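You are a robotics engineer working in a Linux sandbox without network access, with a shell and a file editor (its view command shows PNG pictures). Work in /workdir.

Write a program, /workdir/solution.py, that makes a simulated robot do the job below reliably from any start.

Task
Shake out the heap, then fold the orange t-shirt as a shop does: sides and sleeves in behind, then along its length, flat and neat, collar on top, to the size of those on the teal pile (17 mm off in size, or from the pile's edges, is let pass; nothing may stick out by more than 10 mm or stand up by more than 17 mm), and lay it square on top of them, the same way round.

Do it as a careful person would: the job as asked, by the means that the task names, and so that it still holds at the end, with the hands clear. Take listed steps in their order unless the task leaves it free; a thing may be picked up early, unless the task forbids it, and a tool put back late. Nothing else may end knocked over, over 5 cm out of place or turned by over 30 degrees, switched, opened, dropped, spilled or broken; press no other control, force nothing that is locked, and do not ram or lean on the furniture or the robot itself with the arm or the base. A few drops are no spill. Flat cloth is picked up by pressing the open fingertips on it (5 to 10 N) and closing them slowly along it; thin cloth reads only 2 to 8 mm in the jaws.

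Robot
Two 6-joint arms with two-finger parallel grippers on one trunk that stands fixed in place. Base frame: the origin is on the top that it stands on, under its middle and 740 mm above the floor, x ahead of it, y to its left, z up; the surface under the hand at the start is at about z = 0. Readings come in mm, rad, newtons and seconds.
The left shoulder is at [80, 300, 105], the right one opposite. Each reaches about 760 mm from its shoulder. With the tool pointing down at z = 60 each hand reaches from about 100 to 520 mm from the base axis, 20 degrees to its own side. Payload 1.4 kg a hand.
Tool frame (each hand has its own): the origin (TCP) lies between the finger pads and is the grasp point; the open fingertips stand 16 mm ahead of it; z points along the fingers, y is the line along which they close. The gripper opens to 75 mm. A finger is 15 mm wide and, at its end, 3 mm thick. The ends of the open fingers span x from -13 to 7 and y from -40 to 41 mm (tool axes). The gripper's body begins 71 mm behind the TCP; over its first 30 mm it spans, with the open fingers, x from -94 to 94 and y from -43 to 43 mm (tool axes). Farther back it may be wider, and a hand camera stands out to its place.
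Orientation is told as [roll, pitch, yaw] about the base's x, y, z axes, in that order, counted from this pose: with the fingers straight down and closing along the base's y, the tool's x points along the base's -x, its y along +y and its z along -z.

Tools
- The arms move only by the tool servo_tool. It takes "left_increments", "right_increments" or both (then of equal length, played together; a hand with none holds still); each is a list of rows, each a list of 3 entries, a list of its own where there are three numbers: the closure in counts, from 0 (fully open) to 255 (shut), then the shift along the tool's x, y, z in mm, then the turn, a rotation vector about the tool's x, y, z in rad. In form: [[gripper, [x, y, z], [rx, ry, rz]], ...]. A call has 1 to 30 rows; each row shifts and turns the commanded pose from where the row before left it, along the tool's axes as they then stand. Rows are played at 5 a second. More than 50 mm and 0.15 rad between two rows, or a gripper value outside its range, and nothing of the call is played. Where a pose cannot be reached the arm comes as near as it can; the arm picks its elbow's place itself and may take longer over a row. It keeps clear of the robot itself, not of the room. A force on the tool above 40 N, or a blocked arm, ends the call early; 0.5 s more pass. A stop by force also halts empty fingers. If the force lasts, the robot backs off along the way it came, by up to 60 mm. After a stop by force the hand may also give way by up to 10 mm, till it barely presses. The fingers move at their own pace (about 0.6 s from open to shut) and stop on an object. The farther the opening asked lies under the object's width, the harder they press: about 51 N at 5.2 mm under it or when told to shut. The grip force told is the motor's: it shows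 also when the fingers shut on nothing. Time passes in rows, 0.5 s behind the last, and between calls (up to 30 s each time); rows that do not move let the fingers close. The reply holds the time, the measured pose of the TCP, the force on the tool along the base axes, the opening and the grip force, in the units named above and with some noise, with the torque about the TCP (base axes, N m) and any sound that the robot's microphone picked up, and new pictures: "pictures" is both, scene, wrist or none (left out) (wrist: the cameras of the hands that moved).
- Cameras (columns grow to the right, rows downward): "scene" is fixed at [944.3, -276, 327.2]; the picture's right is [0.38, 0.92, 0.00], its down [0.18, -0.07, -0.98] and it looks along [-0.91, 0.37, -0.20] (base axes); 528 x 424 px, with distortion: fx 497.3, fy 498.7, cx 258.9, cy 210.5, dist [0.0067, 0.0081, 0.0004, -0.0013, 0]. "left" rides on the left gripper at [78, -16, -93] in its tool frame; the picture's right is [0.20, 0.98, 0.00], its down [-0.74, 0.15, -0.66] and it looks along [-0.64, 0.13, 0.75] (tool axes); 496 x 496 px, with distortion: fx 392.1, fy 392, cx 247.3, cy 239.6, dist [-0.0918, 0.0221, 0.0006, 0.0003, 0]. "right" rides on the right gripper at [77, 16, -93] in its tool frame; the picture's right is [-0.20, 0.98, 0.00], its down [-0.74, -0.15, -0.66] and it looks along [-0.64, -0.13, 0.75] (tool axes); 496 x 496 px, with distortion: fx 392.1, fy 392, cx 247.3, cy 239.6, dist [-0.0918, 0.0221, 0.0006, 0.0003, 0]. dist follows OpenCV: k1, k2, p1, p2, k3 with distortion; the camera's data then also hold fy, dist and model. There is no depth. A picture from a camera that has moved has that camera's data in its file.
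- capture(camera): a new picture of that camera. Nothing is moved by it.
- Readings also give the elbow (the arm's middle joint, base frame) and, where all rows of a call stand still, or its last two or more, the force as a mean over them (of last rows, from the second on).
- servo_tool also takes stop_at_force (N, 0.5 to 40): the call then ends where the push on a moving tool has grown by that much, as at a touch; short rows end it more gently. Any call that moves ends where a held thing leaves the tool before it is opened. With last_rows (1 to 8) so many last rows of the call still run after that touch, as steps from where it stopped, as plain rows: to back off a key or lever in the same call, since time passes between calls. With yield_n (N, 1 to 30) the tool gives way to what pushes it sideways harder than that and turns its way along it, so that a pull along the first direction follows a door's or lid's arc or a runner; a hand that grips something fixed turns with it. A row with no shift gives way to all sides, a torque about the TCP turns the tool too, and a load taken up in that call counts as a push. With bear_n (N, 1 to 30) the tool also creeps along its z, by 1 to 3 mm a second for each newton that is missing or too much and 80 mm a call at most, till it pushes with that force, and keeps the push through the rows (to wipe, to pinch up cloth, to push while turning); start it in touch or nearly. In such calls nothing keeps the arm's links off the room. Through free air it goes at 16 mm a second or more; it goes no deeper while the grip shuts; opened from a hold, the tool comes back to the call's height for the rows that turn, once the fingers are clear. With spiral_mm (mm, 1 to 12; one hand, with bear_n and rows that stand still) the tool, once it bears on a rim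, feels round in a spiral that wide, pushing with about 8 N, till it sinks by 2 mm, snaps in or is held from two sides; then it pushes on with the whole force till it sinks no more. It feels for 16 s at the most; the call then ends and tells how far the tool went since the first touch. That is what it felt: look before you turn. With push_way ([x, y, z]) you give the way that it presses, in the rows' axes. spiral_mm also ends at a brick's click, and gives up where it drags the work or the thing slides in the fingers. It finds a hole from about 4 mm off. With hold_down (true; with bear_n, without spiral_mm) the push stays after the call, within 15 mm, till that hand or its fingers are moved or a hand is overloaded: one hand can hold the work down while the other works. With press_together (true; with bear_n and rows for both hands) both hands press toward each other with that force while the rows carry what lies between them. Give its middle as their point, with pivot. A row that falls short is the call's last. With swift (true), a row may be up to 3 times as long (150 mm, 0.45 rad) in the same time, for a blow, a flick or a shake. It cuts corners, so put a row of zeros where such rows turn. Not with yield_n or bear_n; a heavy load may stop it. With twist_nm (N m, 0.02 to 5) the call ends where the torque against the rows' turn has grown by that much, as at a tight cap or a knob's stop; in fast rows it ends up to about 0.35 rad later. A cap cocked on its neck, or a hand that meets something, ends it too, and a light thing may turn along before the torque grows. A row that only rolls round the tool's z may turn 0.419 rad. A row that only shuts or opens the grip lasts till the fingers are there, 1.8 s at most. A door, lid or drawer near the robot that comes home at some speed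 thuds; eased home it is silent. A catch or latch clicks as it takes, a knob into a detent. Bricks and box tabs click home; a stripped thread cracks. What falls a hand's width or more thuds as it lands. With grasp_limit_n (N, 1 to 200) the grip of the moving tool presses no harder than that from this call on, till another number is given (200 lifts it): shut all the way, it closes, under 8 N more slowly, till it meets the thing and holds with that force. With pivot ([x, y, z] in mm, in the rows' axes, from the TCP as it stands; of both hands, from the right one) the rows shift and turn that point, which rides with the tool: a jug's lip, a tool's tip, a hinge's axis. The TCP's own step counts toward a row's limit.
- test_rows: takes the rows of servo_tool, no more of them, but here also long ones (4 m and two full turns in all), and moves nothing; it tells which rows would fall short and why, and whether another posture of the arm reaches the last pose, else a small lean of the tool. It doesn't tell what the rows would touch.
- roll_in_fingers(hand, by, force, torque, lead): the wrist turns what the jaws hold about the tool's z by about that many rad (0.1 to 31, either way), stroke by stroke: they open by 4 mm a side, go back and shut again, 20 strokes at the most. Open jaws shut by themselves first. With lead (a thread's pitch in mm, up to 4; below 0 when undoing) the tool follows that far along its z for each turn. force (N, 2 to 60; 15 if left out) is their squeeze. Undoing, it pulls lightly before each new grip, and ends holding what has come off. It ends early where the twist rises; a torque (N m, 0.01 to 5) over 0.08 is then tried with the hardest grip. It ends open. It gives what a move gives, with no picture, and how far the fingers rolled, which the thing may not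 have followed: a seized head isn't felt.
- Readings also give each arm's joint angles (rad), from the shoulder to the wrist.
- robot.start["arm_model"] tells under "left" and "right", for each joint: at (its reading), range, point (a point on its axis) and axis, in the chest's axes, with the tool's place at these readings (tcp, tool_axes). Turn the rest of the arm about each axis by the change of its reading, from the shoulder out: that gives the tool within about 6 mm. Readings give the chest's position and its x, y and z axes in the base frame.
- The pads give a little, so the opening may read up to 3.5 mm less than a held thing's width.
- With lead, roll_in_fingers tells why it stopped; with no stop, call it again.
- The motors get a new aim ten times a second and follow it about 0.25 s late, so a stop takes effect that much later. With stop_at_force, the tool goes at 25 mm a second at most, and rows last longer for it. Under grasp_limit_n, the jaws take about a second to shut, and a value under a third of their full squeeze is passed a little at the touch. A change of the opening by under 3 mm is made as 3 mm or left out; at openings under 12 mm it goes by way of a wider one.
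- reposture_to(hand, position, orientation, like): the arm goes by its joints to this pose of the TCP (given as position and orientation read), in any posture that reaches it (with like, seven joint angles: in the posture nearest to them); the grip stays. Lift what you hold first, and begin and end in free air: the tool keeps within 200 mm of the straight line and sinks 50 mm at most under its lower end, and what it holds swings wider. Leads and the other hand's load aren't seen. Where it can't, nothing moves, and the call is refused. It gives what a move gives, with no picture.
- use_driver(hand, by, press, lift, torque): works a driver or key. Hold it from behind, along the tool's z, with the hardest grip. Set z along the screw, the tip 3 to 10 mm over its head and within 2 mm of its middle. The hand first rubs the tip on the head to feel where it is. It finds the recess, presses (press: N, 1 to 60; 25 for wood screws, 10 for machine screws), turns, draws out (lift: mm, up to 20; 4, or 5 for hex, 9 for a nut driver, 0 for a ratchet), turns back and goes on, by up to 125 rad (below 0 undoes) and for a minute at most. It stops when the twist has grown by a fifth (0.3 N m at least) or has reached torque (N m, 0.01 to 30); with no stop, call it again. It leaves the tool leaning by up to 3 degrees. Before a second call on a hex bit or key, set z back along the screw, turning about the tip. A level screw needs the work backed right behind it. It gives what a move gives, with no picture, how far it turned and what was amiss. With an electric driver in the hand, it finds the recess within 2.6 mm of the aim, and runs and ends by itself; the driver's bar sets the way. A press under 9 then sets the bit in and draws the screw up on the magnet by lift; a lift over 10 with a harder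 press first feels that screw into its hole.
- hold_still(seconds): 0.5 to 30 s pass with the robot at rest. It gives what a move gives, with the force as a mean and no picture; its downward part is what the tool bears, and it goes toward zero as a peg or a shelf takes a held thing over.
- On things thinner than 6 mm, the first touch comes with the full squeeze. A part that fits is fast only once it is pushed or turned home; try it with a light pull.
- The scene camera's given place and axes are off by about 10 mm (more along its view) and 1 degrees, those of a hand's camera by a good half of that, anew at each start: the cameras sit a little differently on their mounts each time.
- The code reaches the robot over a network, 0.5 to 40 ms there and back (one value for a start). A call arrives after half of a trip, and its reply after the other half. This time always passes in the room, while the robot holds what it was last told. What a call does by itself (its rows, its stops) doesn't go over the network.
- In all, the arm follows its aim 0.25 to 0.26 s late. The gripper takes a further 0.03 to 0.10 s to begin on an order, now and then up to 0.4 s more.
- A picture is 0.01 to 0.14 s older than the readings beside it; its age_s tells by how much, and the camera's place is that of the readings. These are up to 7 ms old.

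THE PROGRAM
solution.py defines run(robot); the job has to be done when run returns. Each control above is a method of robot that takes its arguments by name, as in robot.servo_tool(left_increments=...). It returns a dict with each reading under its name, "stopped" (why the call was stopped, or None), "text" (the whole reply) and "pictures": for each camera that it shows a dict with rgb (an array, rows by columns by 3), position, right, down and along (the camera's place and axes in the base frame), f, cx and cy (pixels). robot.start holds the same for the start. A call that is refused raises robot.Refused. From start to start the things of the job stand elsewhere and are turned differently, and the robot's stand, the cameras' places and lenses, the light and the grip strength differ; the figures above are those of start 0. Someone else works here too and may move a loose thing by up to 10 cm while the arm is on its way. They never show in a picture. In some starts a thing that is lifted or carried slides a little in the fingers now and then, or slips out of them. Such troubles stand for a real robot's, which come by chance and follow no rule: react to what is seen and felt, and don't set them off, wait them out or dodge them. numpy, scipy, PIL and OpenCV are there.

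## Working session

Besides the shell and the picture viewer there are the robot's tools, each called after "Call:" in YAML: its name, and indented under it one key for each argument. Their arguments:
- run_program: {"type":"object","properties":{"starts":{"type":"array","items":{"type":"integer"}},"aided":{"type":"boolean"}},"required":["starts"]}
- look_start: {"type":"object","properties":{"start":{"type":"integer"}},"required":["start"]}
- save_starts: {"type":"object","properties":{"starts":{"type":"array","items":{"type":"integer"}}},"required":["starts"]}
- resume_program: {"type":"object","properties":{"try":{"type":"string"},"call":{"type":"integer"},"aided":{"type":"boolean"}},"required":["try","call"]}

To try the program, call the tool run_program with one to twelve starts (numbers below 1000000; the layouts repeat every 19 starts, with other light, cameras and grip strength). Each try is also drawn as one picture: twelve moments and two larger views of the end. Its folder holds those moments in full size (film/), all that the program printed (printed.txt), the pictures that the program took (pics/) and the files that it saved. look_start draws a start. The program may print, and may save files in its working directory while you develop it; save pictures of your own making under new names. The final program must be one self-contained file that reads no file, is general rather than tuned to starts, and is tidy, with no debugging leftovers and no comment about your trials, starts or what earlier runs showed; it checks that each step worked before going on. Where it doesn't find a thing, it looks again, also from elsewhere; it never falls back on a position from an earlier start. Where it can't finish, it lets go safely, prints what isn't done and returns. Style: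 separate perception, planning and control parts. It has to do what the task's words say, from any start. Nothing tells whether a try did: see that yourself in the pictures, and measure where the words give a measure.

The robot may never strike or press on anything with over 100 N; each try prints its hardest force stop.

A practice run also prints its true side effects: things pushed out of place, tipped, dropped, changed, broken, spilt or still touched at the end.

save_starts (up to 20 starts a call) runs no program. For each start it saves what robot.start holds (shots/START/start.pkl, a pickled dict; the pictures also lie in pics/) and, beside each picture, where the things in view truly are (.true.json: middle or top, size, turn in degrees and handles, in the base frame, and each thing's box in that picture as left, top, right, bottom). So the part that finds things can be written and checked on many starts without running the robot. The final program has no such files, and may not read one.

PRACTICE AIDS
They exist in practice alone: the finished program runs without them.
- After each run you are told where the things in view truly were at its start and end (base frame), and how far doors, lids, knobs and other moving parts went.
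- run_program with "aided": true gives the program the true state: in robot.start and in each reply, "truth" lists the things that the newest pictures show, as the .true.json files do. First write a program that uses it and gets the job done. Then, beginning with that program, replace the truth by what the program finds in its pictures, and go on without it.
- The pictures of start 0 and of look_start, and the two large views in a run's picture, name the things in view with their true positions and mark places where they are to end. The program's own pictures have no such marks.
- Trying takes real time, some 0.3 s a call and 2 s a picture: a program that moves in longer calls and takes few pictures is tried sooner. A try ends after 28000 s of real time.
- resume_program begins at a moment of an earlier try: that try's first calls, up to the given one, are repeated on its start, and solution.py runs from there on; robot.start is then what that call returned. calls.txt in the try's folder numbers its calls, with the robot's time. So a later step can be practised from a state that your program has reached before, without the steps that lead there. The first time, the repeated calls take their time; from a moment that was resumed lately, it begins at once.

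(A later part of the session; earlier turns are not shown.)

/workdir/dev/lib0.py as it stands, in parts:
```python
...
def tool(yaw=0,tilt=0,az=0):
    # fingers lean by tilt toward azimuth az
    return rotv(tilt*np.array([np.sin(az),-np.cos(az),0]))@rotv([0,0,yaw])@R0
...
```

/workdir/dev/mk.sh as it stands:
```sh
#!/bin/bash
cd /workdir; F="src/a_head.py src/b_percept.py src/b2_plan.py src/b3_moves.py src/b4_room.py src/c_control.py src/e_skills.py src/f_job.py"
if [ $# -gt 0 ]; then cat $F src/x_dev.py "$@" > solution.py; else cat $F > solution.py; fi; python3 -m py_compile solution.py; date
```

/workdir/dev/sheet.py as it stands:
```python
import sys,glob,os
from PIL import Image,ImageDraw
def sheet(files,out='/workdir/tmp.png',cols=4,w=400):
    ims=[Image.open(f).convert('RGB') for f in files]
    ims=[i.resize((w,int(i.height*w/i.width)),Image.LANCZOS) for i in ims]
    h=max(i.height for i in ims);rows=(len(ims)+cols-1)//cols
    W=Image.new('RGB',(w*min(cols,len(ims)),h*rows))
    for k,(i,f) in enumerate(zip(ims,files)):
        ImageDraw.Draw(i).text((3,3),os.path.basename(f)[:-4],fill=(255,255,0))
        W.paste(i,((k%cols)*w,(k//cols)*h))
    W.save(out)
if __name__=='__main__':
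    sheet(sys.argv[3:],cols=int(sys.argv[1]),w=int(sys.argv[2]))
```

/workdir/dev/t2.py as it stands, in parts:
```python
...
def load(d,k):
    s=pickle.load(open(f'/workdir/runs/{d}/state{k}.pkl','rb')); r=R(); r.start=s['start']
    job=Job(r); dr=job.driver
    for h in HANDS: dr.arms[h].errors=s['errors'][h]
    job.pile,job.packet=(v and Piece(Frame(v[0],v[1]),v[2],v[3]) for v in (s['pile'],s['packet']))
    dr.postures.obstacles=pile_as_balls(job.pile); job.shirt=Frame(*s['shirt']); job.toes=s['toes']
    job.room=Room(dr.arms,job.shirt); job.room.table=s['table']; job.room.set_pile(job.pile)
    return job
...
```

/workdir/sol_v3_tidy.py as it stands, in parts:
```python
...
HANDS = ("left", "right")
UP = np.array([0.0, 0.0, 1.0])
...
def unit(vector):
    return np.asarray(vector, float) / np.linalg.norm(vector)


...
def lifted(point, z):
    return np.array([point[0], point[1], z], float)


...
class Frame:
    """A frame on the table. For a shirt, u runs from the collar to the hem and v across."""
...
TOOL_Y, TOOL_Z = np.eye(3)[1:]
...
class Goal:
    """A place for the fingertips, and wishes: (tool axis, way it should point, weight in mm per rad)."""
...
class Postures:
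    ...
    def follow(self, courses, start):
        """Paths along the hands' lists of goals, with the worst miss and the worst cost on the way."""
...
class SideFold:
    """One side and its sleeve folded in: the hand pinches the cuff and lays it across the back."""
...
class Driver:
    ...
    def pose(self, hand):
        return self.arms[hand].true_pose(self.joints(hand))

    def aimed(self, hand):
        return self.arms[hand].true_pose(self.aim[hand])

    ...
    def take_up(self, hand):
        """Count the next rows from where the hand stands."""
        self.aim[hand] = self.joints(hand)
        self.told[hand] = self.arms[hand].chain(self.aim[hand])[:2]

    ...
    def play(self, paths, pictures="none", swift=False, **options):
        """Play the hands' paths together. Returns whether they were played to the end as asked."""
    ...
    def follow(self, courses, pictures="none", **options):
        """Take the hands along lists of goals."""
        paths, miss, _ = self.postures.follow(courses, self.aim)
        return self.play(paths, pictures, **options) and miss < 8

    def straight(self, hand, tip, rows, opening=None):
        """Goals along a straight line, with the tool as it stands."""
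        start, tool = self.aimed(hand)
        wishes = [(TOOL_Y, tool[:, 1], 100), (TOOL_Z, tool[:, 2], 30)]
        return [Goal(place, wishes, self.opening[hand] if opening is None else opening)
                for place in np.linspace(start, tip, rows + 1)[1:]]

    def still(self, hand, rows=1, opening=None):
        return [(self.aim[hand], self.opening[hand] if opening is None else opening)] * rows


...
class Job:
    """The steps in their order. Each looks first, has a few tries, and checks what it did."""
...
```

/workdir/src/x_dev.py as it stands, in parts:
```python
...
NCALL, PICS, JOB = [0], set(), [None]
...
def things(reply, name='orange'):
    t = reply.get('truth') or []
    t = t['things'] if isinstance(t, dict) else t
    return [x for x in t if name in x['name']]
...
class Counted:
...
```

View /workdir/tmp.png

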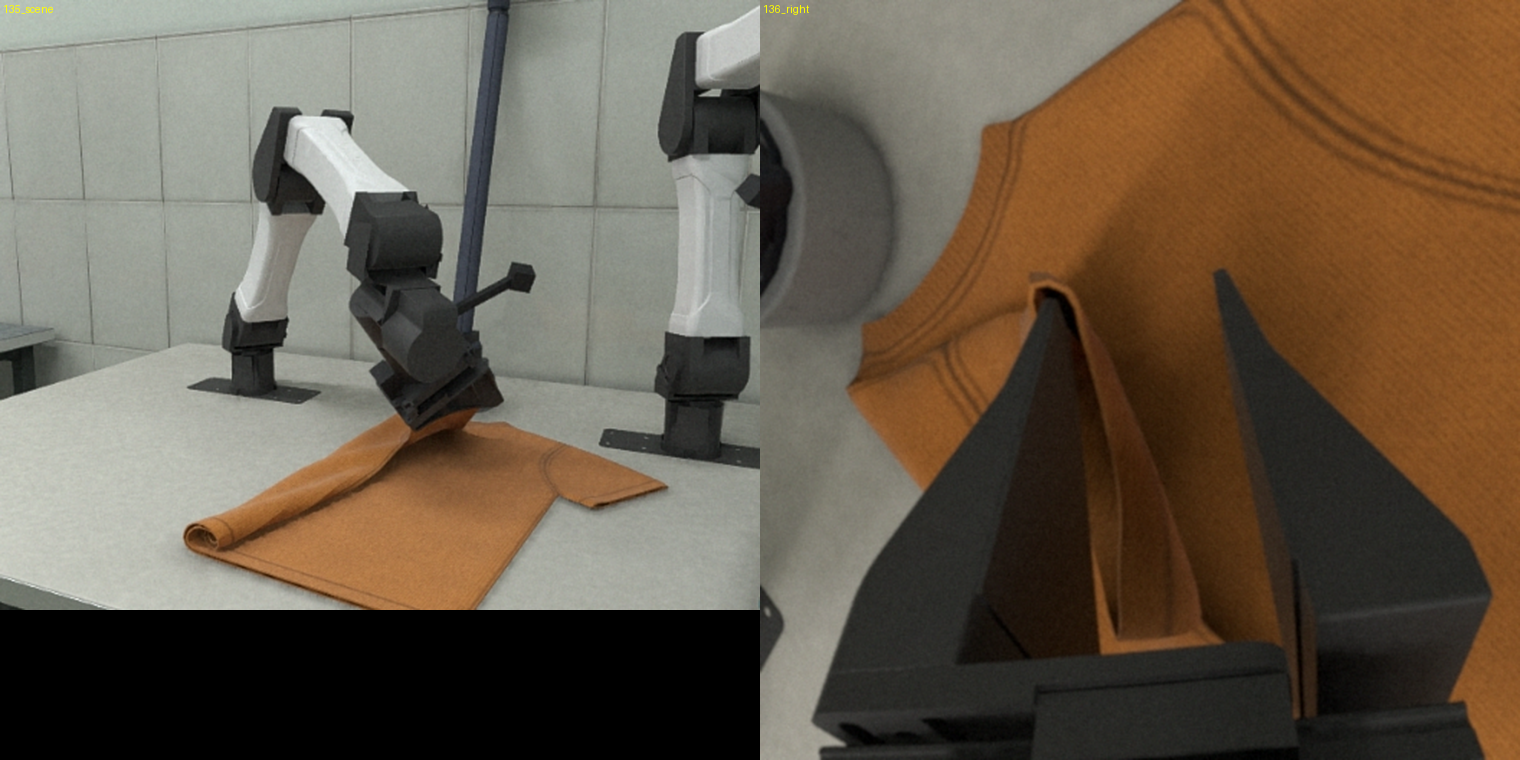

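```bash
cd /workdir; cat src/a_head.py src/b_percept.py
```

```text
"""Fold the orange t-shirt as a shop does and lay it on the teal pile."""
import itertools
from dataclasses import dataclass, replace

import cv2
import numpy as np
from scipy.spatial.transform import Rotation

HANDS = ("left", "right")
UP = np.array([0.0, 0.0, 1.0])
TOOL_DOWN = np.diag([-1.0, 1.0, -1.0])
TIP = np.array([0.0, 0.0, 16.0])        # the point between the fingertips, tool axes
FULL_OPEN = 75.0


class Trouble(Exception):
    """A step that could not be done."""


# ---------------------------------------------------------------- geometry

def cross(a, b):
    return np.stack([a[..., 1] * b[..., 2] - a[..., 2] * b[..., 1],
                     a[..., 2] * b[..., 0] - a[..., 0] * b[..., 2],
                     a[..., 0] * b[..., 1] - a[..., 1] * b[..., 0]], -1)


def turn(vector):
    """Rotation matrix of a rotation vector."""
    return cv2.Rodrigues(np.asarray(vector, float))[0]


def turn_between(first, second):
    """Rotation vector, in the outer frame, that takes one orientation to another."""
    return Rotation.from_matrix(second @ first.T).as_rotvec()


def unit(vector):
    return np.asarray(vector, float) / np.linalg.norm(vector)


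def heading(angle):
    return np.array([np.cos(angle), np.sin(angle)])


def bearing(vector):
    return float(np.arctan2(vector[1], vector[0]))


def wrap(angle):
    return (angle + np.pi) % (2 * np.pi) - np.pi


def lifted(point, z):
    return np.array([point[0], point[1], z], float)


@dataclass
class Frame:
    """A frame on the table. For a shirt, u runs from the collar to the hem and v across."""
    origin: np.ndarray
    angle: float

    @property
    def axes(self):
        return np.array([heading(self.angle), heading(self.angle + np.pi / 2)])

    def world(self, uv):
        return np.asarray(uv, float) @ self.axes + self.origin

    def local(self, xy):
        return (np.asarray(xy, float)[..., :2] - self.origin) @ self.axes.T

    def at(self, uv, angle=0.0):
        """The frame that lies at this place of this one, turned by an angle."""
        return Frame(self.world(uv), self.angle + angle)

    def toward(self, other, steps):
        """Even steps from this frame to another, both included."""
        ends = (np.r_[frame.origin, frame.angle] for frame in (self, other))
        return [Frame(row[:2], row[2]) for row in np.linspace(*ends, steps + 1)]


@dataclass
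class Piece:
    """Folded cloth: a rectangle about the origin of its frame, with the collar toward -u."""
    frame: Frame
    length: float
    width: float

    @property
    def outline(self):
        return np.array([[1, 1], [-1, 1], [-1, -1], [1, -1]]) * [self.length, self.width] / 2

    @property
    def collar(self):
        return self.frame.at([-self.length / 2, 0])


def nearest_edge(points, polygon):
    """For each point: distance outside the nearest edge's line, its normal, and the plain distance."""
    along = np.roll(polygon, -1, 0) - polygon
    offset = points[:, None] - polygon
    share = np.clip((offset * along).sum(2) / (along * along).sum(1), 0, 1)
    offset = offset - share[..., None] * along
    distance = np.linalg.norm(offset, axis=2)
    row, edge = np.arange(len(points)), distance.argmin(1)
    normal = np.c_[along[edge, 1], -along[edge, 0]]
    normal /= np.linalg.norm(normal, axis=1)[:, None]
    return (offset[row, edge] * normal).sum(1), normal, distance[row, edge]


class Arm:
    """Kinematics of one arm, as its motors read it and as it truly stands.

    The errors are: joint offsets (6), the camera's shift and turn on its mount (6),
    the foot's shift (3) and tilt (2), and the gains of the first four joints (4).
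    """
    JOINTS = [0, 1, 3, 4, 5, 6]
    SPREAD = np.r_[0.015, 0.015, 0.02, 0.05, 0.04, 0.06, 4, 4, 7, [0.012] * 3, [25] * 3, [0.005] * 2, [0.005] * 4]
    USUAL = np.r_[0, 0.006, -0.003, np.zeros(11), 3, 0, -0.013, 0, 0.0065, 0.0054, 0]
    FLEX = np.array([0, 0.0010, 0.0025, 0.0035, 0.005, 0.007])     # rad for each N m of weight
    PLAY = 0.004                                                   # rad
    MASSES = np.array([1.2, 1.0, 1.3])
    STIFFNESS = np.array([80.0, 80, 80, 10, 10, 10])               # N m for each rad
    REACH = 781.0                                                  # of the fingertips, from the foot
    PARK = np.array([-0.45, -0.15, 1.6, 1.4, 1.57, 0.0])           # readings of an arm that is idle

    def __init__(self, model, chest):
        self.home = np.array(model["at"])[self.JOINTS]
        self.limits = np.array(model["range"])[self.JOINTS]
        self.limits[1, 0] = -0.7            # the elbow stays off what is behind the robot
        self.limits[2, 0] = 0.45            # a straight arm follows its aim badly
        self.points = np.array(model["point"])[self.JOINTS] + chest
        self.axes = np.array([unit(model["axis"][j]) for j in self.JOINTS])
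        self.tcp = np.array(model["tcp"]) + chest
        self.tool = Rotation.from_matrix(np.array(model["tool_axes"]).T).as_matrix()
        self.foot = self.points[0, :2]
        self.errors = self.USUAL

    def chain(self, q):
        """TCP, tool axes, joint points and joint axes by the motors' readings."""
        rotation, shift, points, axes = np.eye(3), np.zeros(3), [], []
        for point, axis, angle in zip(self.points, self.axes, q - self.home):
            points.append(rotation @ point + shift)
            axes.append(rotation @ axis)
            rotation = rotation @ turn(axis * angle)
            shift = points[-1] - rotation @ point
        return rotation @ self.tcp + shift, rotation @ self.tool, np.array(points), np.array(axes)

    def posture(self, q, chain=None):
        """All that the errors' effect depends on at these readings."""
        tcp, _, points, axes = chain or self.chain(q)
        centres = np.array([points[1] + points[2], points[2] + points[3], points[4] + tcp]) / 2
        borne = np.arange(6)[:, None] <= np.array([1, 2, 5])
        lever = (cross(centres - points[:, None], -0.0098 * UP) * axes[:, None]).sum(2)
        return q, points, axes, (lever * borne) @ self.MASSES

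    def correction(self, posture, errors=None):
        """Rotation and shift that take the hand from where it is read to where it is."""
        errors = self.errors if errors is None else errors
        q, points, axes, torque = posture
        slip = errors[:6] + self.FLEX * torque + np.r_[errors[17:21], 0, 0] * (q - self.home)
        rotation = turn([errors[15], errors[16], 0])
        shift = points[0] - rotation @ points[0] + errors[12:15]
        for point, axis, angle in zip(points, axes, slip):
            fixed = rotation @ point + shift
            rotation = rotation @ turn(axis * angle)
            shift = fixed - rotation @ point
        return rotation, shift

    def true_pose(self, q):
        """Where the fingertips are, and the tool's axes."""
        tcp, tool, _, _ = chain = self.chain(q)
        rotation, shift = self.correction(self.posture(q, chain))
        return rotation @ (tcp + tool @ TIP) + shift, rotation @ tool

    def pressing(self, q, newtons):
        """Readings to ask for so that the soft joints, held at q, push the fingertips down with this force."""
        tcp, tool, points, axes = self.chain(q)
        return q + cross(axes, tcp + tool @ TIP - points) @ (-newtons * UP) / 1000 / self.STIFFNESS

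    def overreach(self, point):
        """The part of the way from the foot to this point that lies beyond the arm's reach."""
        way = point[:2] - self.foot - self.errors[12:14]
        return way * max(0.0, 1 - self.REACH / np.linalg.norm(way))

    def seed(self, tip, roll):
        """Readings from which the solver finds the usual posture for this place."""
        return np.array([bearing(tip[:2] - self.foot) * self.axes[0, 2], 0.3, 1.7, 0.9, 1.57, np.clip(roll, -3, 3)])
# ---------------------------------------------------------------- perception

# Half of the garment's pattern in its own frame, from the hem's corner to the back of the neck.
PATTERN = np.array([[434.5, 166.5], [168, 166.5], [186, 204], [97, 261], [84, 252],
                    [33, 162], [-5, 67.5], [-16.5, 54.5], [-5.5, 33]])
FOLDED_HALF = np.vstack([[[434.5, 87], [3, 87]], PATTERN[-3:]])
CLOTH_Z, FOLDED_THICKNESS, PILE_TOP = 3.0, 21.0, 42.0
PILE_RIM = 14.0, 11.0       # what the rounded edges add to the length and width of the pile's top
SEEN_TIPS = np.array([[3.5, -40.5, 18.0], [3.5, 40.5, 18.0]])    # the open tips' corners, tool axes
HIDDEN, TABLE, ORANGE, TEAL = range(4)


def shirt_outline(folded=()):
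    """The shirt's outline with these of its sides (1 toward +v, -1 toward -v) folded in."""
    plus, minus = (FOLDED_HALF if side in folded else PATTERN for side in (1, -1))
    return np.vstack([plus, [[0, 0]], minus[::-1] * [1, -1]])


OUTLINE = shirt_outline()


def grown(mask, pixels):
    return cv2.dilate(mask.astype(np.uint8), np.ones((2 * pixels + 1,) * 2, np.uint8)) > 0


def cleaned(mask, pixels):
    return cv2.morphologyEx(mask.astype(np.uint8), cv2.MORPH_OPEN, np.ones((pixels, pixels), np.uint8)) > 0


def largest_patch(mask):
    """The largest patch of a mask, its holes filled."""
    contours, _ = cv2.findContours(np.uint8(cleaned(mask, 3)), cv2.RETR_EXTERNAL, cv2.CHAIN_APPROX_NONE)
    patch = np.zeros(mask.shape, np.uint8)
    if contours:
        cv2.drawContours(patch, [max(contours, key=cv2.contourArea)], -1, 1, -1)
    return patch > 0


def classify(rgb):
    """Label each pixel by its colour; the robot's dark parts hide what lies behind them."""
    image = cv2.GaussianBlur(rgb.astype(np.float32), (0, 0), 0.8)
    red, green, blue = np.moveaxis(image, 2, 0)
    total = image.sum(2) + 15
    orange = cleaned(((red - blue) / total > 0.24) & (red > 55), 3)
    teal = cleaned((np.minimum(green, blue + 6) - red) / total > 0.12, 3)
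    dark = cleaned((image.max(2) < 75) & ~orange & ~teal, 5)
    labels = np.full(red.shape, TABLE, np.uint8)
    labels[dark] = HIDDEN
    labels[teal] = TEAL
    labels[orange] = ORANGE
    return labels


class View:
    """One picture, and the way between its pixels and the room."""

    def __init__(self, picture, arm=None, q=None):
        self.rgb, self.arm = picture["rgb"], arm
        self.lens = np.array([[picture["f"], 0, picture["cx"]], [0, picture["fy"], picture["cy"]], [0, 0, 1]])
        self.distortion = np.array(picture["dist"], float)
        axes = np.c_[picture["right"], picture["down"], picture["along"]]
        self.given = np.array(picture["position"], float), Rotation.from_matrix(axes).as_matrix()
        self.posture = arm.posture(q) if arm else None
        self.labels = classify(self.rgb)

    def on_mount(self, errors):
        place, axes = self.given
        return place + axes @ errors[6:9], axes @ turn(errors[9:12])

    def camera(self, errors=None):
        """The camera's place and axes, with the arm's errors taken out."""
        if self.arm is None:
            return self.given
        errors = self.arm.errors if errors is None else errors
        rotation, shift = self.arm.correction(self.posture, errors)
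        place, axes = self.on_mount(errors)
        return rotation @ place + shift, rotation @ axes

    def rays(self, pixels):
        flat = cv2.undistortPoints(np.float64(pixels).reshape(-1, 1, 2), self.lens, self.distortion)
        return np.c_[flat.reshape(-1, 2), np.ones(len(pixels))]

    def ground(self, pixels, z):
        place, axes = self.camera()
        rays = self.rays(pixels) @ axes.T
        return place[:2] + rays[:, :2] * (z - place[2]) / np.minimum(rays[:, 2:], -0.02)

    def pixels(self, points):
        """Where points of the room show; those out of the lens's field fall far outside."""
        place, axes = self.camera()
        local = (points - place) @ axes
        flat = local[..., :2] / np.maximum(local[..., 2:], 1.0)
        square = np.minimum((flat * flat).sum(-1, keepdims=True), 1.5)
        flat = flat * (1 + self.distortion[0] * square + self.distortion[1] * square * square)
        flat[local[..., 2] < 1] = -9
        return np.float32(np.clip(flat, -9, 9) * self.lens[[0, 1], [0, 1]] + self.lens[:2, 2])

    def sample(self, image, points, smooth=False):
        return cv2.remap(image, self.pixels(points), None, cv2.INTER_LINEAR if smooth else cv2.INTER_NEAREST)

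    def agrees_with(self, other):
        """Whether the cloth shows at the same place in both pictures."""
        mine, theirs = (view.labels >= ORANGE for view in (self, other))
        return cleaned(mine != theirs, 3).sum() < 100 + 0.004 * mine.sum()

    def hide_links(self, joints, radius=60.0):
        """Blank what a chain of links may cover, but for cloth that plainly shows there."""
        place, axes = self.camera()
        points = np.vstack([np.linspace(a, b, 12) for a, b in zip(joints, joints[1:])])
        cover = np.zeros_like(self.labels)
        for pixel, depth in zip(self.pixels(points), (points - place) @ axes[:, 2]):
            if depth > 40:
                cv2.circle(cover, (int(pixel[0]), int(pixel[1])), int(self.lens[0, 0] * radius / depth), 1, -1)
        self.labels[(cover > 0) & (self.labels == TABLE)] = HIDDEN

    def outline(self, label, step=4, beside=(TABLE,)):
        """Pixels on the edge of a thing, where only the given things lie beside it."""
        unsure = grown(~np.isin(self.labels, (label, *beside)), 6)
        unsure[:3] = unsure[-3:] = unsure[:, :3] = unsure[:, -3:] = True
        contours, _ = cv2.findContours(np.uint8(self.labels == label), cv2.RETR_EXTERNAL, cv2.CHAIN_APPROX_NONE)
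        pixels = np.vstack([np.zeros((0, 2), int)] + [c[::step, 0] for c in contours if cv2.contourArea(c) > 600])
        return pixels[~unsure[pixels[:, 1], pixels[:, 0]]]


def find_fingers(views):
    """The open gripper's mask in a hand's pictures: it is dark in all of them. Also its two tips."""
    bright = np.percentile([cv2.GaussianBlur(v.rgb, (0, 0), 1).max(2) for v in views], 85, axis=0)
    count, parts, stats, _ = cv2.connectedComponentsWithStats(np.uint8(bright < 0.6 * np.median(bright[:130])))
    low = stats[:, cv2.CC_STAT_TOP] + stats[:, cv2.CC_STAT_HEIGHT] > 0.85 * len(bright)
    mask = np.isin(parts, [k for k in range(1, count) if low[k] and stats[k, cv2.CC_STAT_AREA] > 3000])
    tips = []
    for first, last in ((60, 250), (280, 440)):
        rows, columns = np.nonzero(mask[:, first:last])
        if len(rows) == 0:
            return mask, None
        tips.append([first + columns[rows <= rows.min() + 3].mean(), rows.min()])
    return mask, np.array(tips)


class TopView:
    """The table seen from above, put together from several views for a plane at height z."""

    def __init__(self, views, frame, u_range, v_range, z, cell=2.0):
        self.frame, self.cell = frame, cell
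        self.u, self.v = np.arange(*u_range, cell), np.arange(*v_range, cell)
        self.uv = np.stack(np.meshgrid(self.u, self.v, indexing="ij"), -1)
        points = np.dstack([frame.world(self.uv), np.full(self.uv.shape[:2], z)])
        votes = np.zeros((4, *self.uv.shape[:2]))
        colour = np.zeros(points.shape)
        for view in views:
            labels = view.sample(view.labels, points)
            ray = points - view.camera()[0]
            weight = (labels != HIDDEN) * (ray[..., 2] ** 2 / (ray * ray).sum(2)) ** 8
            colour += weight[..., None] * view.sample(view.rgb, points, smooth=True)
            for label in (TABLE, ORANGE, TEAL):
                votes[label] += weight * (labels == label)
        self.labels = votes.argmax(0)
        self.rgb = np.uint8(colour / np.maximum(votes.sum(0), 1e-30)[..., None])

    def blob(self, label):
        return largest_patch(self.labels == label)


def footprint(views, frame, label, heights, reach=(200, 180), cell=1.5):
    """The points of the frame that a thing covers: at one of these heights, no view sees past it there."""
    uv = np.stack(np.meshgrid(*(np.arange(-half, half, cell) for half in reach), indexing="ij"), -1)
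    covered = np.zeros(uv.shape[:2], bool)
    for z in heights:
        points = np.dstack([frame.world(uv), np.full(covered.shape, z)])
        labels = np.array([view.sample(view.labels, points) for view in views])
        covered |= (labels == label).any(0) & ((labels == label) | (labels == HIDDEN)).all(0)
    return uv[largest_patch(covered)]


def height_map(views, frame, heights, reach=(125, 105), cell=1.5):
    """Points on the orange cloth's top, as (u, v, z): at each, the height at which the views' grain agrees best."""
    def blurred(image, pixels):
        return cv2.GaussianBlur(image, (0, 0), pixels)

    uv = np.stack(np.meshgrid(*(np.arange(-half, half, cell) for half in reach), indexing="ij"), -1)
    masks, grains, scores = [np.float32(view.labels == ORANGE) for view in views], [], []
    for view, mask in zip(views, masks):
        shade = np.log(view.rgb[..., :2].sum(2, dtype=np.float32) + 10) * mask
        fine, coarse = (blurred(shade, pixels) / (blurred(mask, pixels) + 1e-6) for pixels in (0.9, 5))
        grains.append(fine - coarse)
    for z in heights:
        points = np.dstack([frame.world(uv), np.full(uv.shape[:2], z)])
        samples = [(view.sample(grain, points, smooth=True), view.sample(mask, points))
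                   for view, grain, mask in zip(views, grains, masks)]
        score, weight = 0.0, 0.3
        for (first, in_first), (second, in_second) in itertools.combinations(samples, 2):
            both, joint, one, two = (blurred(in_first * in_second * image, 7 / cell)
                                     for image in (1, first * second, first * first, second * second))
            score, weight = score + both * joint / np.sqrt(one * two + 1e-12), weight + both
        scores.append(score / weight)
    top = cv2.medianBlur(np.float32(heights[np.argmax(scores, 0)]), 5) * (np.max(scores, 0) > 0.35)
    top = cv2.morphologyEx(top, cv2.MORPH_OPEN, np.ones((11, 11), np.uint8))
    return np.dstack([uv, top])[top > 0]


def peaks(points, lowest, apart):
    """The highest of the points, each so far from those before it, down to this height."""
    found = []
    while len(points) and points[:, 2].max() > lowest:
        found.append(points[points[:, 2].argmax()])
        points = points[np.linalg.norm(points[:, :2] - found[-1][:2], axis=1) > apart]
    return np.reshape(found, (-1, 3))


def whole_table(views, z):
    return TopView(views, Frame(np.zeros(2), 0.0), (-50, 900), (-850, 850), z, cell=5.0)


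def match_outline(top, outline, angles):
    """The frame in which an outline best covers the orange; the share of the orange that agrees, and of the outline."""
    blob = top.blob(ORANGE)
    if blob.sum() * top.cell ** 2 < 10000:
        return None, 0.0, 0.0
    score = np.float32(blob) - np.float32((top.labels != HIDDEN) & ~blob)
    half = int(330 / top.cell)
    score = np.pad(score, half)
    middle, best = (outline.min(0) + outline.max(0)) / 2, (-np.inf, None, 0)
    for angle in angles:
        shape, turned = np.zeros((2 * half + 1,) * 2, np.float32), Frame(np.zeros(2), angle)
        corners = turned.world(outline - middle) / top.cell + half
        cv2.fillPoly(shape, [np.int32(np.round(corners[:, ::-1]))], 1.0)
        _, value, _, (column, row) = cv2.minMaxLoc(cv2.matchTemplate(score, shape, cv2.TM_CCORR))
        if value > best[0]:
            best = value, Frame(top.frame.world(top.uv[row, column]) - turned.world(middle), angle), shape.sum()
    return best[1], best[0] / blob.sum(), best[0] / best[2]


def slopes(function, values, indices=None):
    """Jacobian by small steps."""
    base = function(values)
    result = np.zeros((len(base), len(values)))
    for k in range(len(values)) if indices is None else indices:
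        result[:, k] = (function(values + 1e-5 * (np.arange(len(values)) == k)) - base) / 1e-5
    return base, result


def calibrate(arms, views, tips, shirt):
    """Fit both arms' errors and the shirt's frame so that all views show the flat shirt's pattern.

    The fingertips in the pictures tie each camera to its hand, and the hands are true at their
    start pose. In each view the joints may stand a little off, by their play.
    Returns the shirt's frame and the median misfit in mm.
    """
    edges = [(hand, view, view.outline(ORANGE)) for hand in HANDS for view in views if view.arm is arms[hand]]
    edges = [(hand, view, view.rays(pixels)) for hand, view, pixels in edges if len(pixels) > 10]
    size, plays = len(Arm.SPREAD), slice(2 * len(Arm.SPREAD), -3)
    span = {hand: slice(k * size, (k + 1) * size) for k, hand in enumerate(HANDS)}
    spread = np.r_[Arm.SPREAD, Arm.SPREAD, np.zeros(6 * len(edges)), 100, 100, 1]
    state = usual = np.r_[Arm.USUAL, Arm.USUAL, np.zeros(6 * len(edges)), shirt.origin, shirt.angle]
    misfit = [np.array([np.inf])]
    for round_ in range(14 if edges else 0):
        play = state[plays].reshape(-1, 6)
        spread[plays] = np.repeat(np.sqrt(Arm.PLAY ** 2 + 0.5 * (play ** 2).mean(1)), 6)
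        normal, gradient = np.diag(spread ** -2.0), (state - usual) / spread ** 2
        shirt, misfit = Frame(state[-3:-1], state[-1]), []

        def add(hand, residual, by_errors, weight=1.0, by_shirt=0.0, view_number=None):
            jacobian = np.zeros((len(residual), len(state)))
            jacobian[:, span[hand]], jacobian[:, -3:] = by_errors, by_shirt
            if view_number is not None:
                jacobian[:, plays][:, 6 * view_number:][:, :6] = by_errors[:, :6]
            normal[:] += (jacobian.T * weight) @ jacobian
            gradient[:] += jacobian.T @ (weight * residual)

        for number, (hand, view, rays) in enumerate(edges):
            errors = state[span[hand]] + np.r_[play[number], np.zeros(size - 6)]
            place, axes = view.camera(errors)

            def twist(other_errors):
                moved, turned = view.camera(other_errors)
                return np.r_[(turned @ axes.T)[[2, 0, 1], [1, 2, 0]], moved]

            rays = rays @ axes.T
            depth = (CLOTH_Z - place[2]) / np.minimum(rays[:, 2], -0.05)
            reach = rays * depth[:, None]
            uv = shirt.local(reach + place)
            residual, outward, distance = nearest_edge(uv, OUTLINE)
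            across = outward @ shirt.axes
            pull = np.c_[across, -(across * rays[:, :2]).sum(1) / np.minimum(rays[:, 2], -0.05)]
            noise = np.hypot(0.7, depth / view.lens[0, 0] * np.linalg.norm(pull, axis=1))
            weight = min(1, 25 / len(rays)) / (noise ** 2 + (distance / max(1.5, 20 * 0.6 ** round_)) ** 2)
            add(hand, residual, np.c_[cross(reach, pull), pull] @ slopes(twist, errors)[1], weight,
                np.c_[-across, outward[:, 0] * uv[:, 1] - outward[:, 1] * uv[:, 0]], number)
            misfit.append(distance)
        for hand, arm in arms.items():
            view = next(v for v in views if v.arm is arm)
            tcp, tool, _, _ = arm.chain(view.posture[0])

            def tip_misfit(errors):
                place, axes = view.on_mount(errors)
                local = (SEEN_TIPS @ tool.T + tcp - place) @ axes
                return (local / local[:, 2:] - view.rays(tips[hand]))[:, :2].ravel() * view.lens[0, 0] / 2

            def start_misfit(errors):
                rotation, shift = arm.correction(arm.posture(arm.home), errors)
                return (rotation @ arm.tcp + shift - arm.tcp) / 2

            add(hand, *slopes(start_misfit, state[span[hand]]))
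            if tips[hand] is not None:
                add(hand, *slopes(tip_misfit, state[span[hand]], range(6, 12)))
        state = state - np.linalg.solve(normal, gradient)
    for hand in HANDS:
        arms[hand].errors = state[span[hand]]
    return Frame(state[-3:-1], state[-1]), float(np.median(np.concatenate(misfit)))


def find_part(views, frame, anchor, radius, search, swing, z=CLOTH_Z, cell=2.0):
    """The frame in which the pattern round the anchor fits what shows near there, and the share that agrees."""
    around = Frame(frame.world(anchor), frame.angle)
    half, wide = int(radius / cell), int(search / cell)
    span = (-(half + wide) * cell, (half + wide + 0.5) * cell)
    top = TopView(views, around, span, span, z, cell)
    seen = np.float32(top.labels == ORANGE) - np.float32(np.isin(top.labels, (TABLE, TEAL)))
    offsets = top.uv[wide:-wide, wide:-wide]
    away = np.linalg.norm(top.uv[half:-half, half:-half], axis=2) / search
    best = -np.inf, frame, 0.0
    for angle in np.linspace(-swing, swing, 2 * int(swing / 0.04) + 1):
        corners = Frame(np.zeros(2), angle).world(OUTLINE - anchor) / cell + half
        inside = np.zeros(offsets.shape[:2], np.uint8)
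        cv2.fillPoly(inside, [np.int32(np.round(corners[:, ::-1] * 16))], 1, shift=4)
        depth = cell * (cv2.distanceTransform(inside, cv2.DIST_L2, 3) + cv2.distanceTransform(1 - inside, cv2.DIST_L2, 3))
        shape = np.float32((2.0 * inside - 1) * np.exp(-depth / 12) * (np.linalg.norm(offsets, axis=2) < radius))
        agree = cv2.matchTemplate(seen, shape, cv2.TM_CCORR)
        known = cv2.matchTemplate(np.abs(seen), np.abs(shape), cv2.TM_CCORR)
        score = (agree / np.abs(shape).sum() - 4 * (known - agree) / np.abs(shape).sum()
                 - 0.04 * away ** 2 - 0.02 * (angle / swing) ** 2)
        row, column = np.unravel_index(score.argmax(), score.shape)
        if score[row, column] > best[0]:
            turned = Frame(np.zeros(2), frame.angle + angle)
            place = around.world(top.uv[row + half, column + half]) - turned.world(anchor)
            best = score[row, column], Frame(place, turned.angle), agree[row, column] / np.abs(shape).sum()
    return best[1:]


def edge_points(views, z, label=ORANGE):
    """Where a thing's outline lies in the room, if it is at height z."""
    outlines = [(view, view.outline(label, 3)) for view in views]
    return np.vstack([np.zeros((0, 2))] + [view.ground(pixels, z) for view, pixels in outlines if len(pixels)])


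def refit(views, frame, folded=()):
    """Fit the shirt's frame closely to its outline; the folded sides, which lie less exactly, count little."""
    points, outline = edge_points(views, CLOTH_Z), shirt_outline(folded)
    for scale in (20, 12, 8, 5, 3, 2, 2):
        uv = frame.local(points)
        residual, outward, distance = nearest_edge(uv, outline)
        loose = (np.abs(uv[:, 1]) > 58) & np.isin(np.sign(uv[:, 1]), folded)
        weight = np.where(loose, 0.03 / (1 + (distance / 15) ** 2) ** 2, 1 / (1 + (distance / scale) ** 2) ** 2)
        slope = np.c_[outward, outward[:, 1] * uv[:, 0] - outward[:, 0] * uv[:, 1]]
        step = np.linalg.solve((slope.T * weight) @ slope + np.diag([1, 1, 1e4]), slope.T @ (weight * residual))
        frame = frame.at(step[:2], step[2])
    return frame


def cloth_points(views, frame, z):
    """The points about a frame that the orange cloth covers, if its edges are at height z."""
    top = TopView(views, frame, (-300, 520), (-300, 300), z)
    return frame.world(top.uv[top.blob(ORANGE)])


def side_edges(points, frame, stations):
    """How far the points reach toward -v and +v at each of these values of u."""
    uv = frame.local(points)
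    cuts = [uv[np.abs(uv[:, 0] - u) < 5, 1] for u in stations]
    return np.array([[cut.min(), cut.max()] if len(cut) else [0.0, 0.0] for cut in cuts])


def fit_piece(points, angle):
    """The rectangle, at about this angle, whose sides follow those of the points and whose ends bound them."""
    frame = Frame(points.mean(0), angle)
    for _ in range(3):
        first, last = np.percentile(frame.local(points)[:, 0], [0.1, 99.5])
        stations = first + (last - first) * np.linspace(0.14, 0.88, 15)
        edges = side_edges(points, frame, stations)
        slope, offset = np.polyfit(stations - (first + last) / 2, edges.mean(1), 1)
        frame = frame.at([(first + last) / 2, offset], np.arctan(slope))
    return Piece(frame, last - first, float(np.median(edges[:, 1] - edges[:, 0])))


def rough_pile(views):
    """Where the teal pile about lies, with its long axis; which end has the collars is left open."""
    top = whole_table(views, PILE_TOP - 10)
    points = np.float32(top.uv[top.blob(TEAL)])
    if len(points) * top.cell ** 2 < 10000:
        return None
    centre, size, degrees = cv2.minAreaRect(points)
    return Frame(np.array(centre), np.radians(degrees + 90 * (size[1] > size[0])))


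def fit_pile(views, frame):
    """The pile's top shirt, from views over its corners. Its collar end is hollow between the neck's points."""
    points = frame.world(footprint(views, frame, TEAL, np.arange(PILE_TOP - 14, PILE_TOP, 4)))
    if len(points) < 5000:
        return None
    pile = min((fit_piece(points, frame.angle + angle) for angle in (0, np.pi / 2)), key=lambda piece: piece.width)
    uv = pile.frame.local(points)
    middle, flanks = uv[np.abs(uv[:, 1]) < 20, 0], uv[np.abs(np.abs(uv[:, 1]) - 52) < 12, 0]
    collar_ahead = flanks.max() - middle.max() > middle.min() - flanks.min()
    frame = Frame(pile.frame.origin, wrap(pile.frame.angle + np.pi * collar_ahead))
    return Piece(frame.at([1.5, 0]), pile.length + PILE_RIM[0], pile.width + PILE_RIM[1])
```

```bash
cd /workdir; F=""; for s in 119 120 122 123 124 125 126 127 128 129 130; do f=$(ls runs/064_start$s/pics/*.png | tail -5 | head -1); cp $f /tmp/e$s.png; F="$F /tmp/e$s.png"; done; python3 dev/sheet.py 4 440 $F
```

```text
(no output)
```

View /workdir/tmp.png

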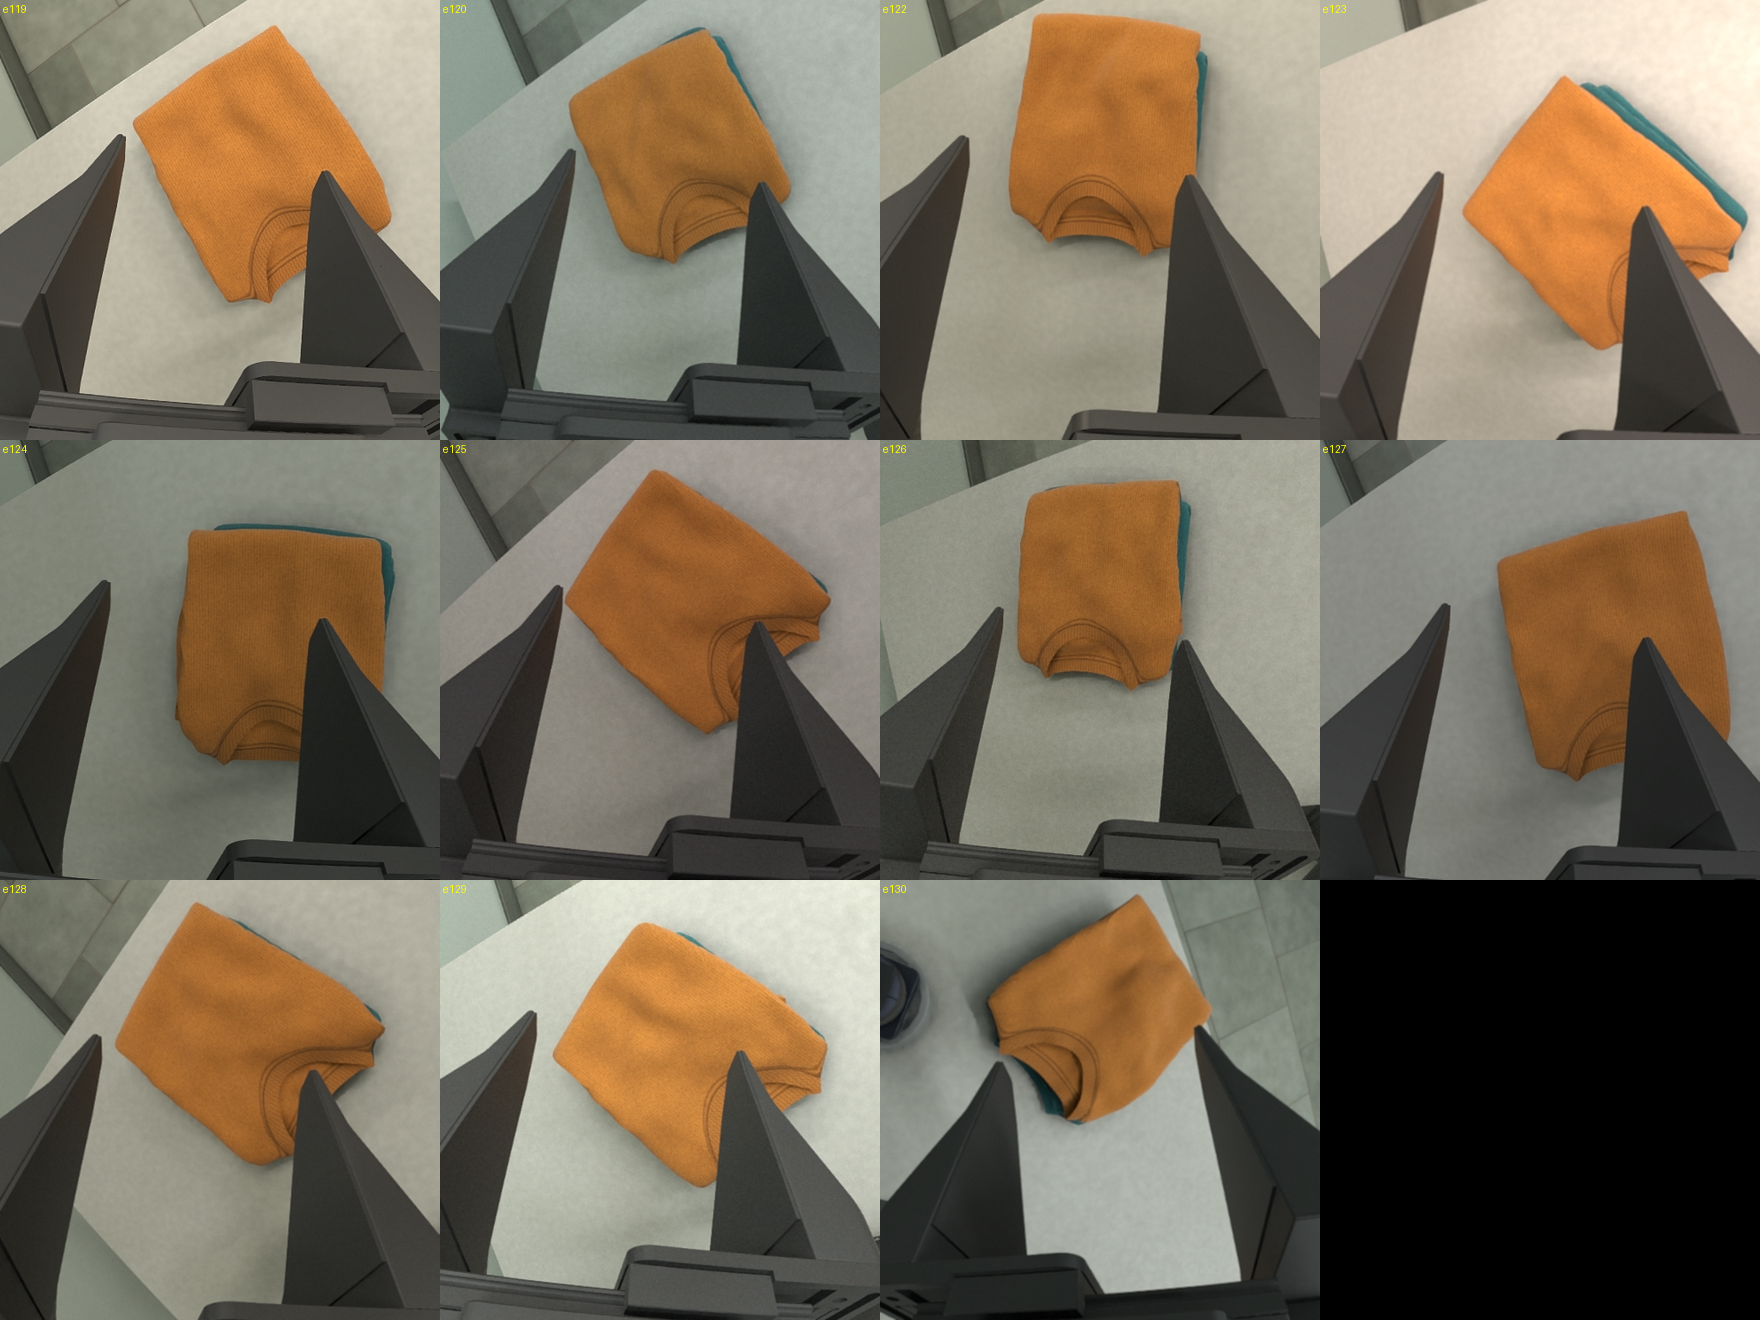

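```bash
cd /workdir; ls cache | head -30 | tr '\n' ' '; cp -r src src_bak_ctx15
cat > dev/h0.py <<'E'
def hook_run(robot, moves):
    r = Counted(robot); r.start = pickle.load(open('/workdir/cache/107.pkl', 'rb'))[0]
    job = JOB[0] = Job(r); d = job.driver; d.reply = robot.start
    for h in HANDS: d.take_up(h); d.opening[h] = 75.0
    d.opening['right'] = 0.0
    shirt = Frame(np.array([73.0, 33.0]), -0.095); fold = SideFold(-1)
    way = -fold.onward @ shirt.axes
    def show(tag):
        d.play({'right': d.still('right', 1)}, 'both')
        x = things(d.reply)[0]; tip, tool = d.pose('right')
        print(tag, 'tip', tip, 'z', tool[:, 2] * 100, 'y', tool[:, 1] * 100, 'corner', x['own_corners'][2], 'hem', x['own_corners'][1])
    moves(job, d, 'right', way, show)
E
cat > dev/h1.py <<'E'
def moves(job, d, hand, way, show):
    show('start')
    d.play({hand: d.still(hand, 2, 34.0)}); show('open')
    back = d.aimed(hand)[0] + lifted(30 * way, 15)
    d.follow({hand: d.straight(hand, back, 4)}); show('back')
    y = d.aimed(hand)[1][:, 1]; z = d.aimed(hand)[1][:, 2]
    d.follow({hand: [Goal(back + 30 * s * UP, [(TOOL_Y, unit(y * [1, 1, 1 - s]), 40), (TOOL_Z, unit((1 - s) * z - s * UP), 100)], 34.0) for s in np.linspace(0, 1, 6)[1:]]}); show('upright')
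    d.follow({hand: d.straight(hand, back + 55 * UP, 2)}); show('up')
    d.play({hand: d.still(hand, 3, 75.0)}); show('wide')
    d.play({hand: d.still(hand, 4, 0.0)}); d.play({hand: d.still(hand, 4, 34.0)}); show('snap')
def run(robot): hook_run(robot, moves)
E
dev/mk.sh dev/h0.py dev/h1.py
```

```text
0.pkl 1.pkl 10.pkl 107.pkl 108.pkl 109.pkl 11.pkl 110.pkl 111.pkl 112.pkl 113.pkl 114.pkl 115.pkl 116.pkl 117.pkl 118.pkl 12.pkl 14.pkl 15.pkl 16.pkl 18.pkl 19.pkl 21.pkl 22.pkl 23.pkl 24.pkl 3.pkl 31.pkl 35.pkl 37.pkl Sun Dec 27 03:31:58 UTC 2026
```

Call:
resume_program:
  try: "064_start121"
  call: 107
  aided: true

```text
start 121: the program ran to its end; ended at 157 s after 14 calls; force stops 0; side effects: none; picture: runs/067_start121/film.png
truly, at the start (base frame, mm): orange t-shirt middle [275.0, 18.0, 2.0], its own corners (two of the hem, then the upper outer ends) [[521.0, 161.0, 2.0], [489.0, -170.0, 2.0], [136.0, -223.0, 3.0], [185.0, 280.0, 3.0]], the middle of its top edge [73.0, 37.0, 2.0], 100% lying open; folded teal t-shirt middle [357.0, 452.0, 31.0], turned 79.0 degrees; folded teal t-shirt middle [347.0, 454.0, 10.0], turned 76.0 degrees
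truly, at the end (base frame, mm): orange t-shirt middle [275.0, 49.0, 5.0], its own corners (two of the hem, then the upper outer ends) [[518.0, 158.0, 2.0], [481.0, -75.0, 9.0], [157.0, 86.0, 18.0], [182.0, 275.0, 2.0]], the middle of its top edge [73.0, 31.0, 2.0], 77% lying open; folded teal t-shirt middle [357.0, 452.0, 31.0], turned 79.0 degrees; folded teal t-shirt middle [347.0, 454.0, 10.0], turned 76.0 degrees
start tip [166.1  54.   17.9] z [-49.9  -9.6 -86.1] y [ 54.1  74.2 -39.6] corner [147.0, 60.0, 15.0] hem [481.0, -73.0, 13.0]
open tip [165.9  53.8  17. ] z [-49.9  -9.9 -86.1] y [ 54.   74.1 -39.8] corner [141.0, 54.0, 18.0] hem [481.0, -75.0, 10.0]
back tip [181.8  79.4  30.7] z [-56.    3.4 -82.8] y [ 57.5  73.5 -35.9] corner [154.0, 77.0, 33.0] hem [481.0, -75.0, 10.0]
upright tip [185.   81.   57.4] z [  -1.7   -0.7 -100. ] y [61.6 78.8 -1.6] corner [157.0, 86.0, 18.0] hem [481.0, -75.0, 9.0]
up tip [184.   79.4  76.7] z [  -2.2   -1.9 -100. ] y [61.6 78.7 -2.9] corner [157.0, 86.0, 18.0] hem [481.0, -75.0, 9.0]
wide tip [184.   79.4  77.5] z [  -2.2   -1.7 -100. ] y [61.6 78.8 -2.7] corner [157.0, 86.0, 18.0] hem [481.0, -75.0, 9.0]
snap tip [184.4  79.9  79.5] z [  -1.6   -1.7 -100. ] y [61.6 78.8 -2.4] corner [157.0, 86.0, 18.0] hem [481.0, -75.0, 9.0]
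```

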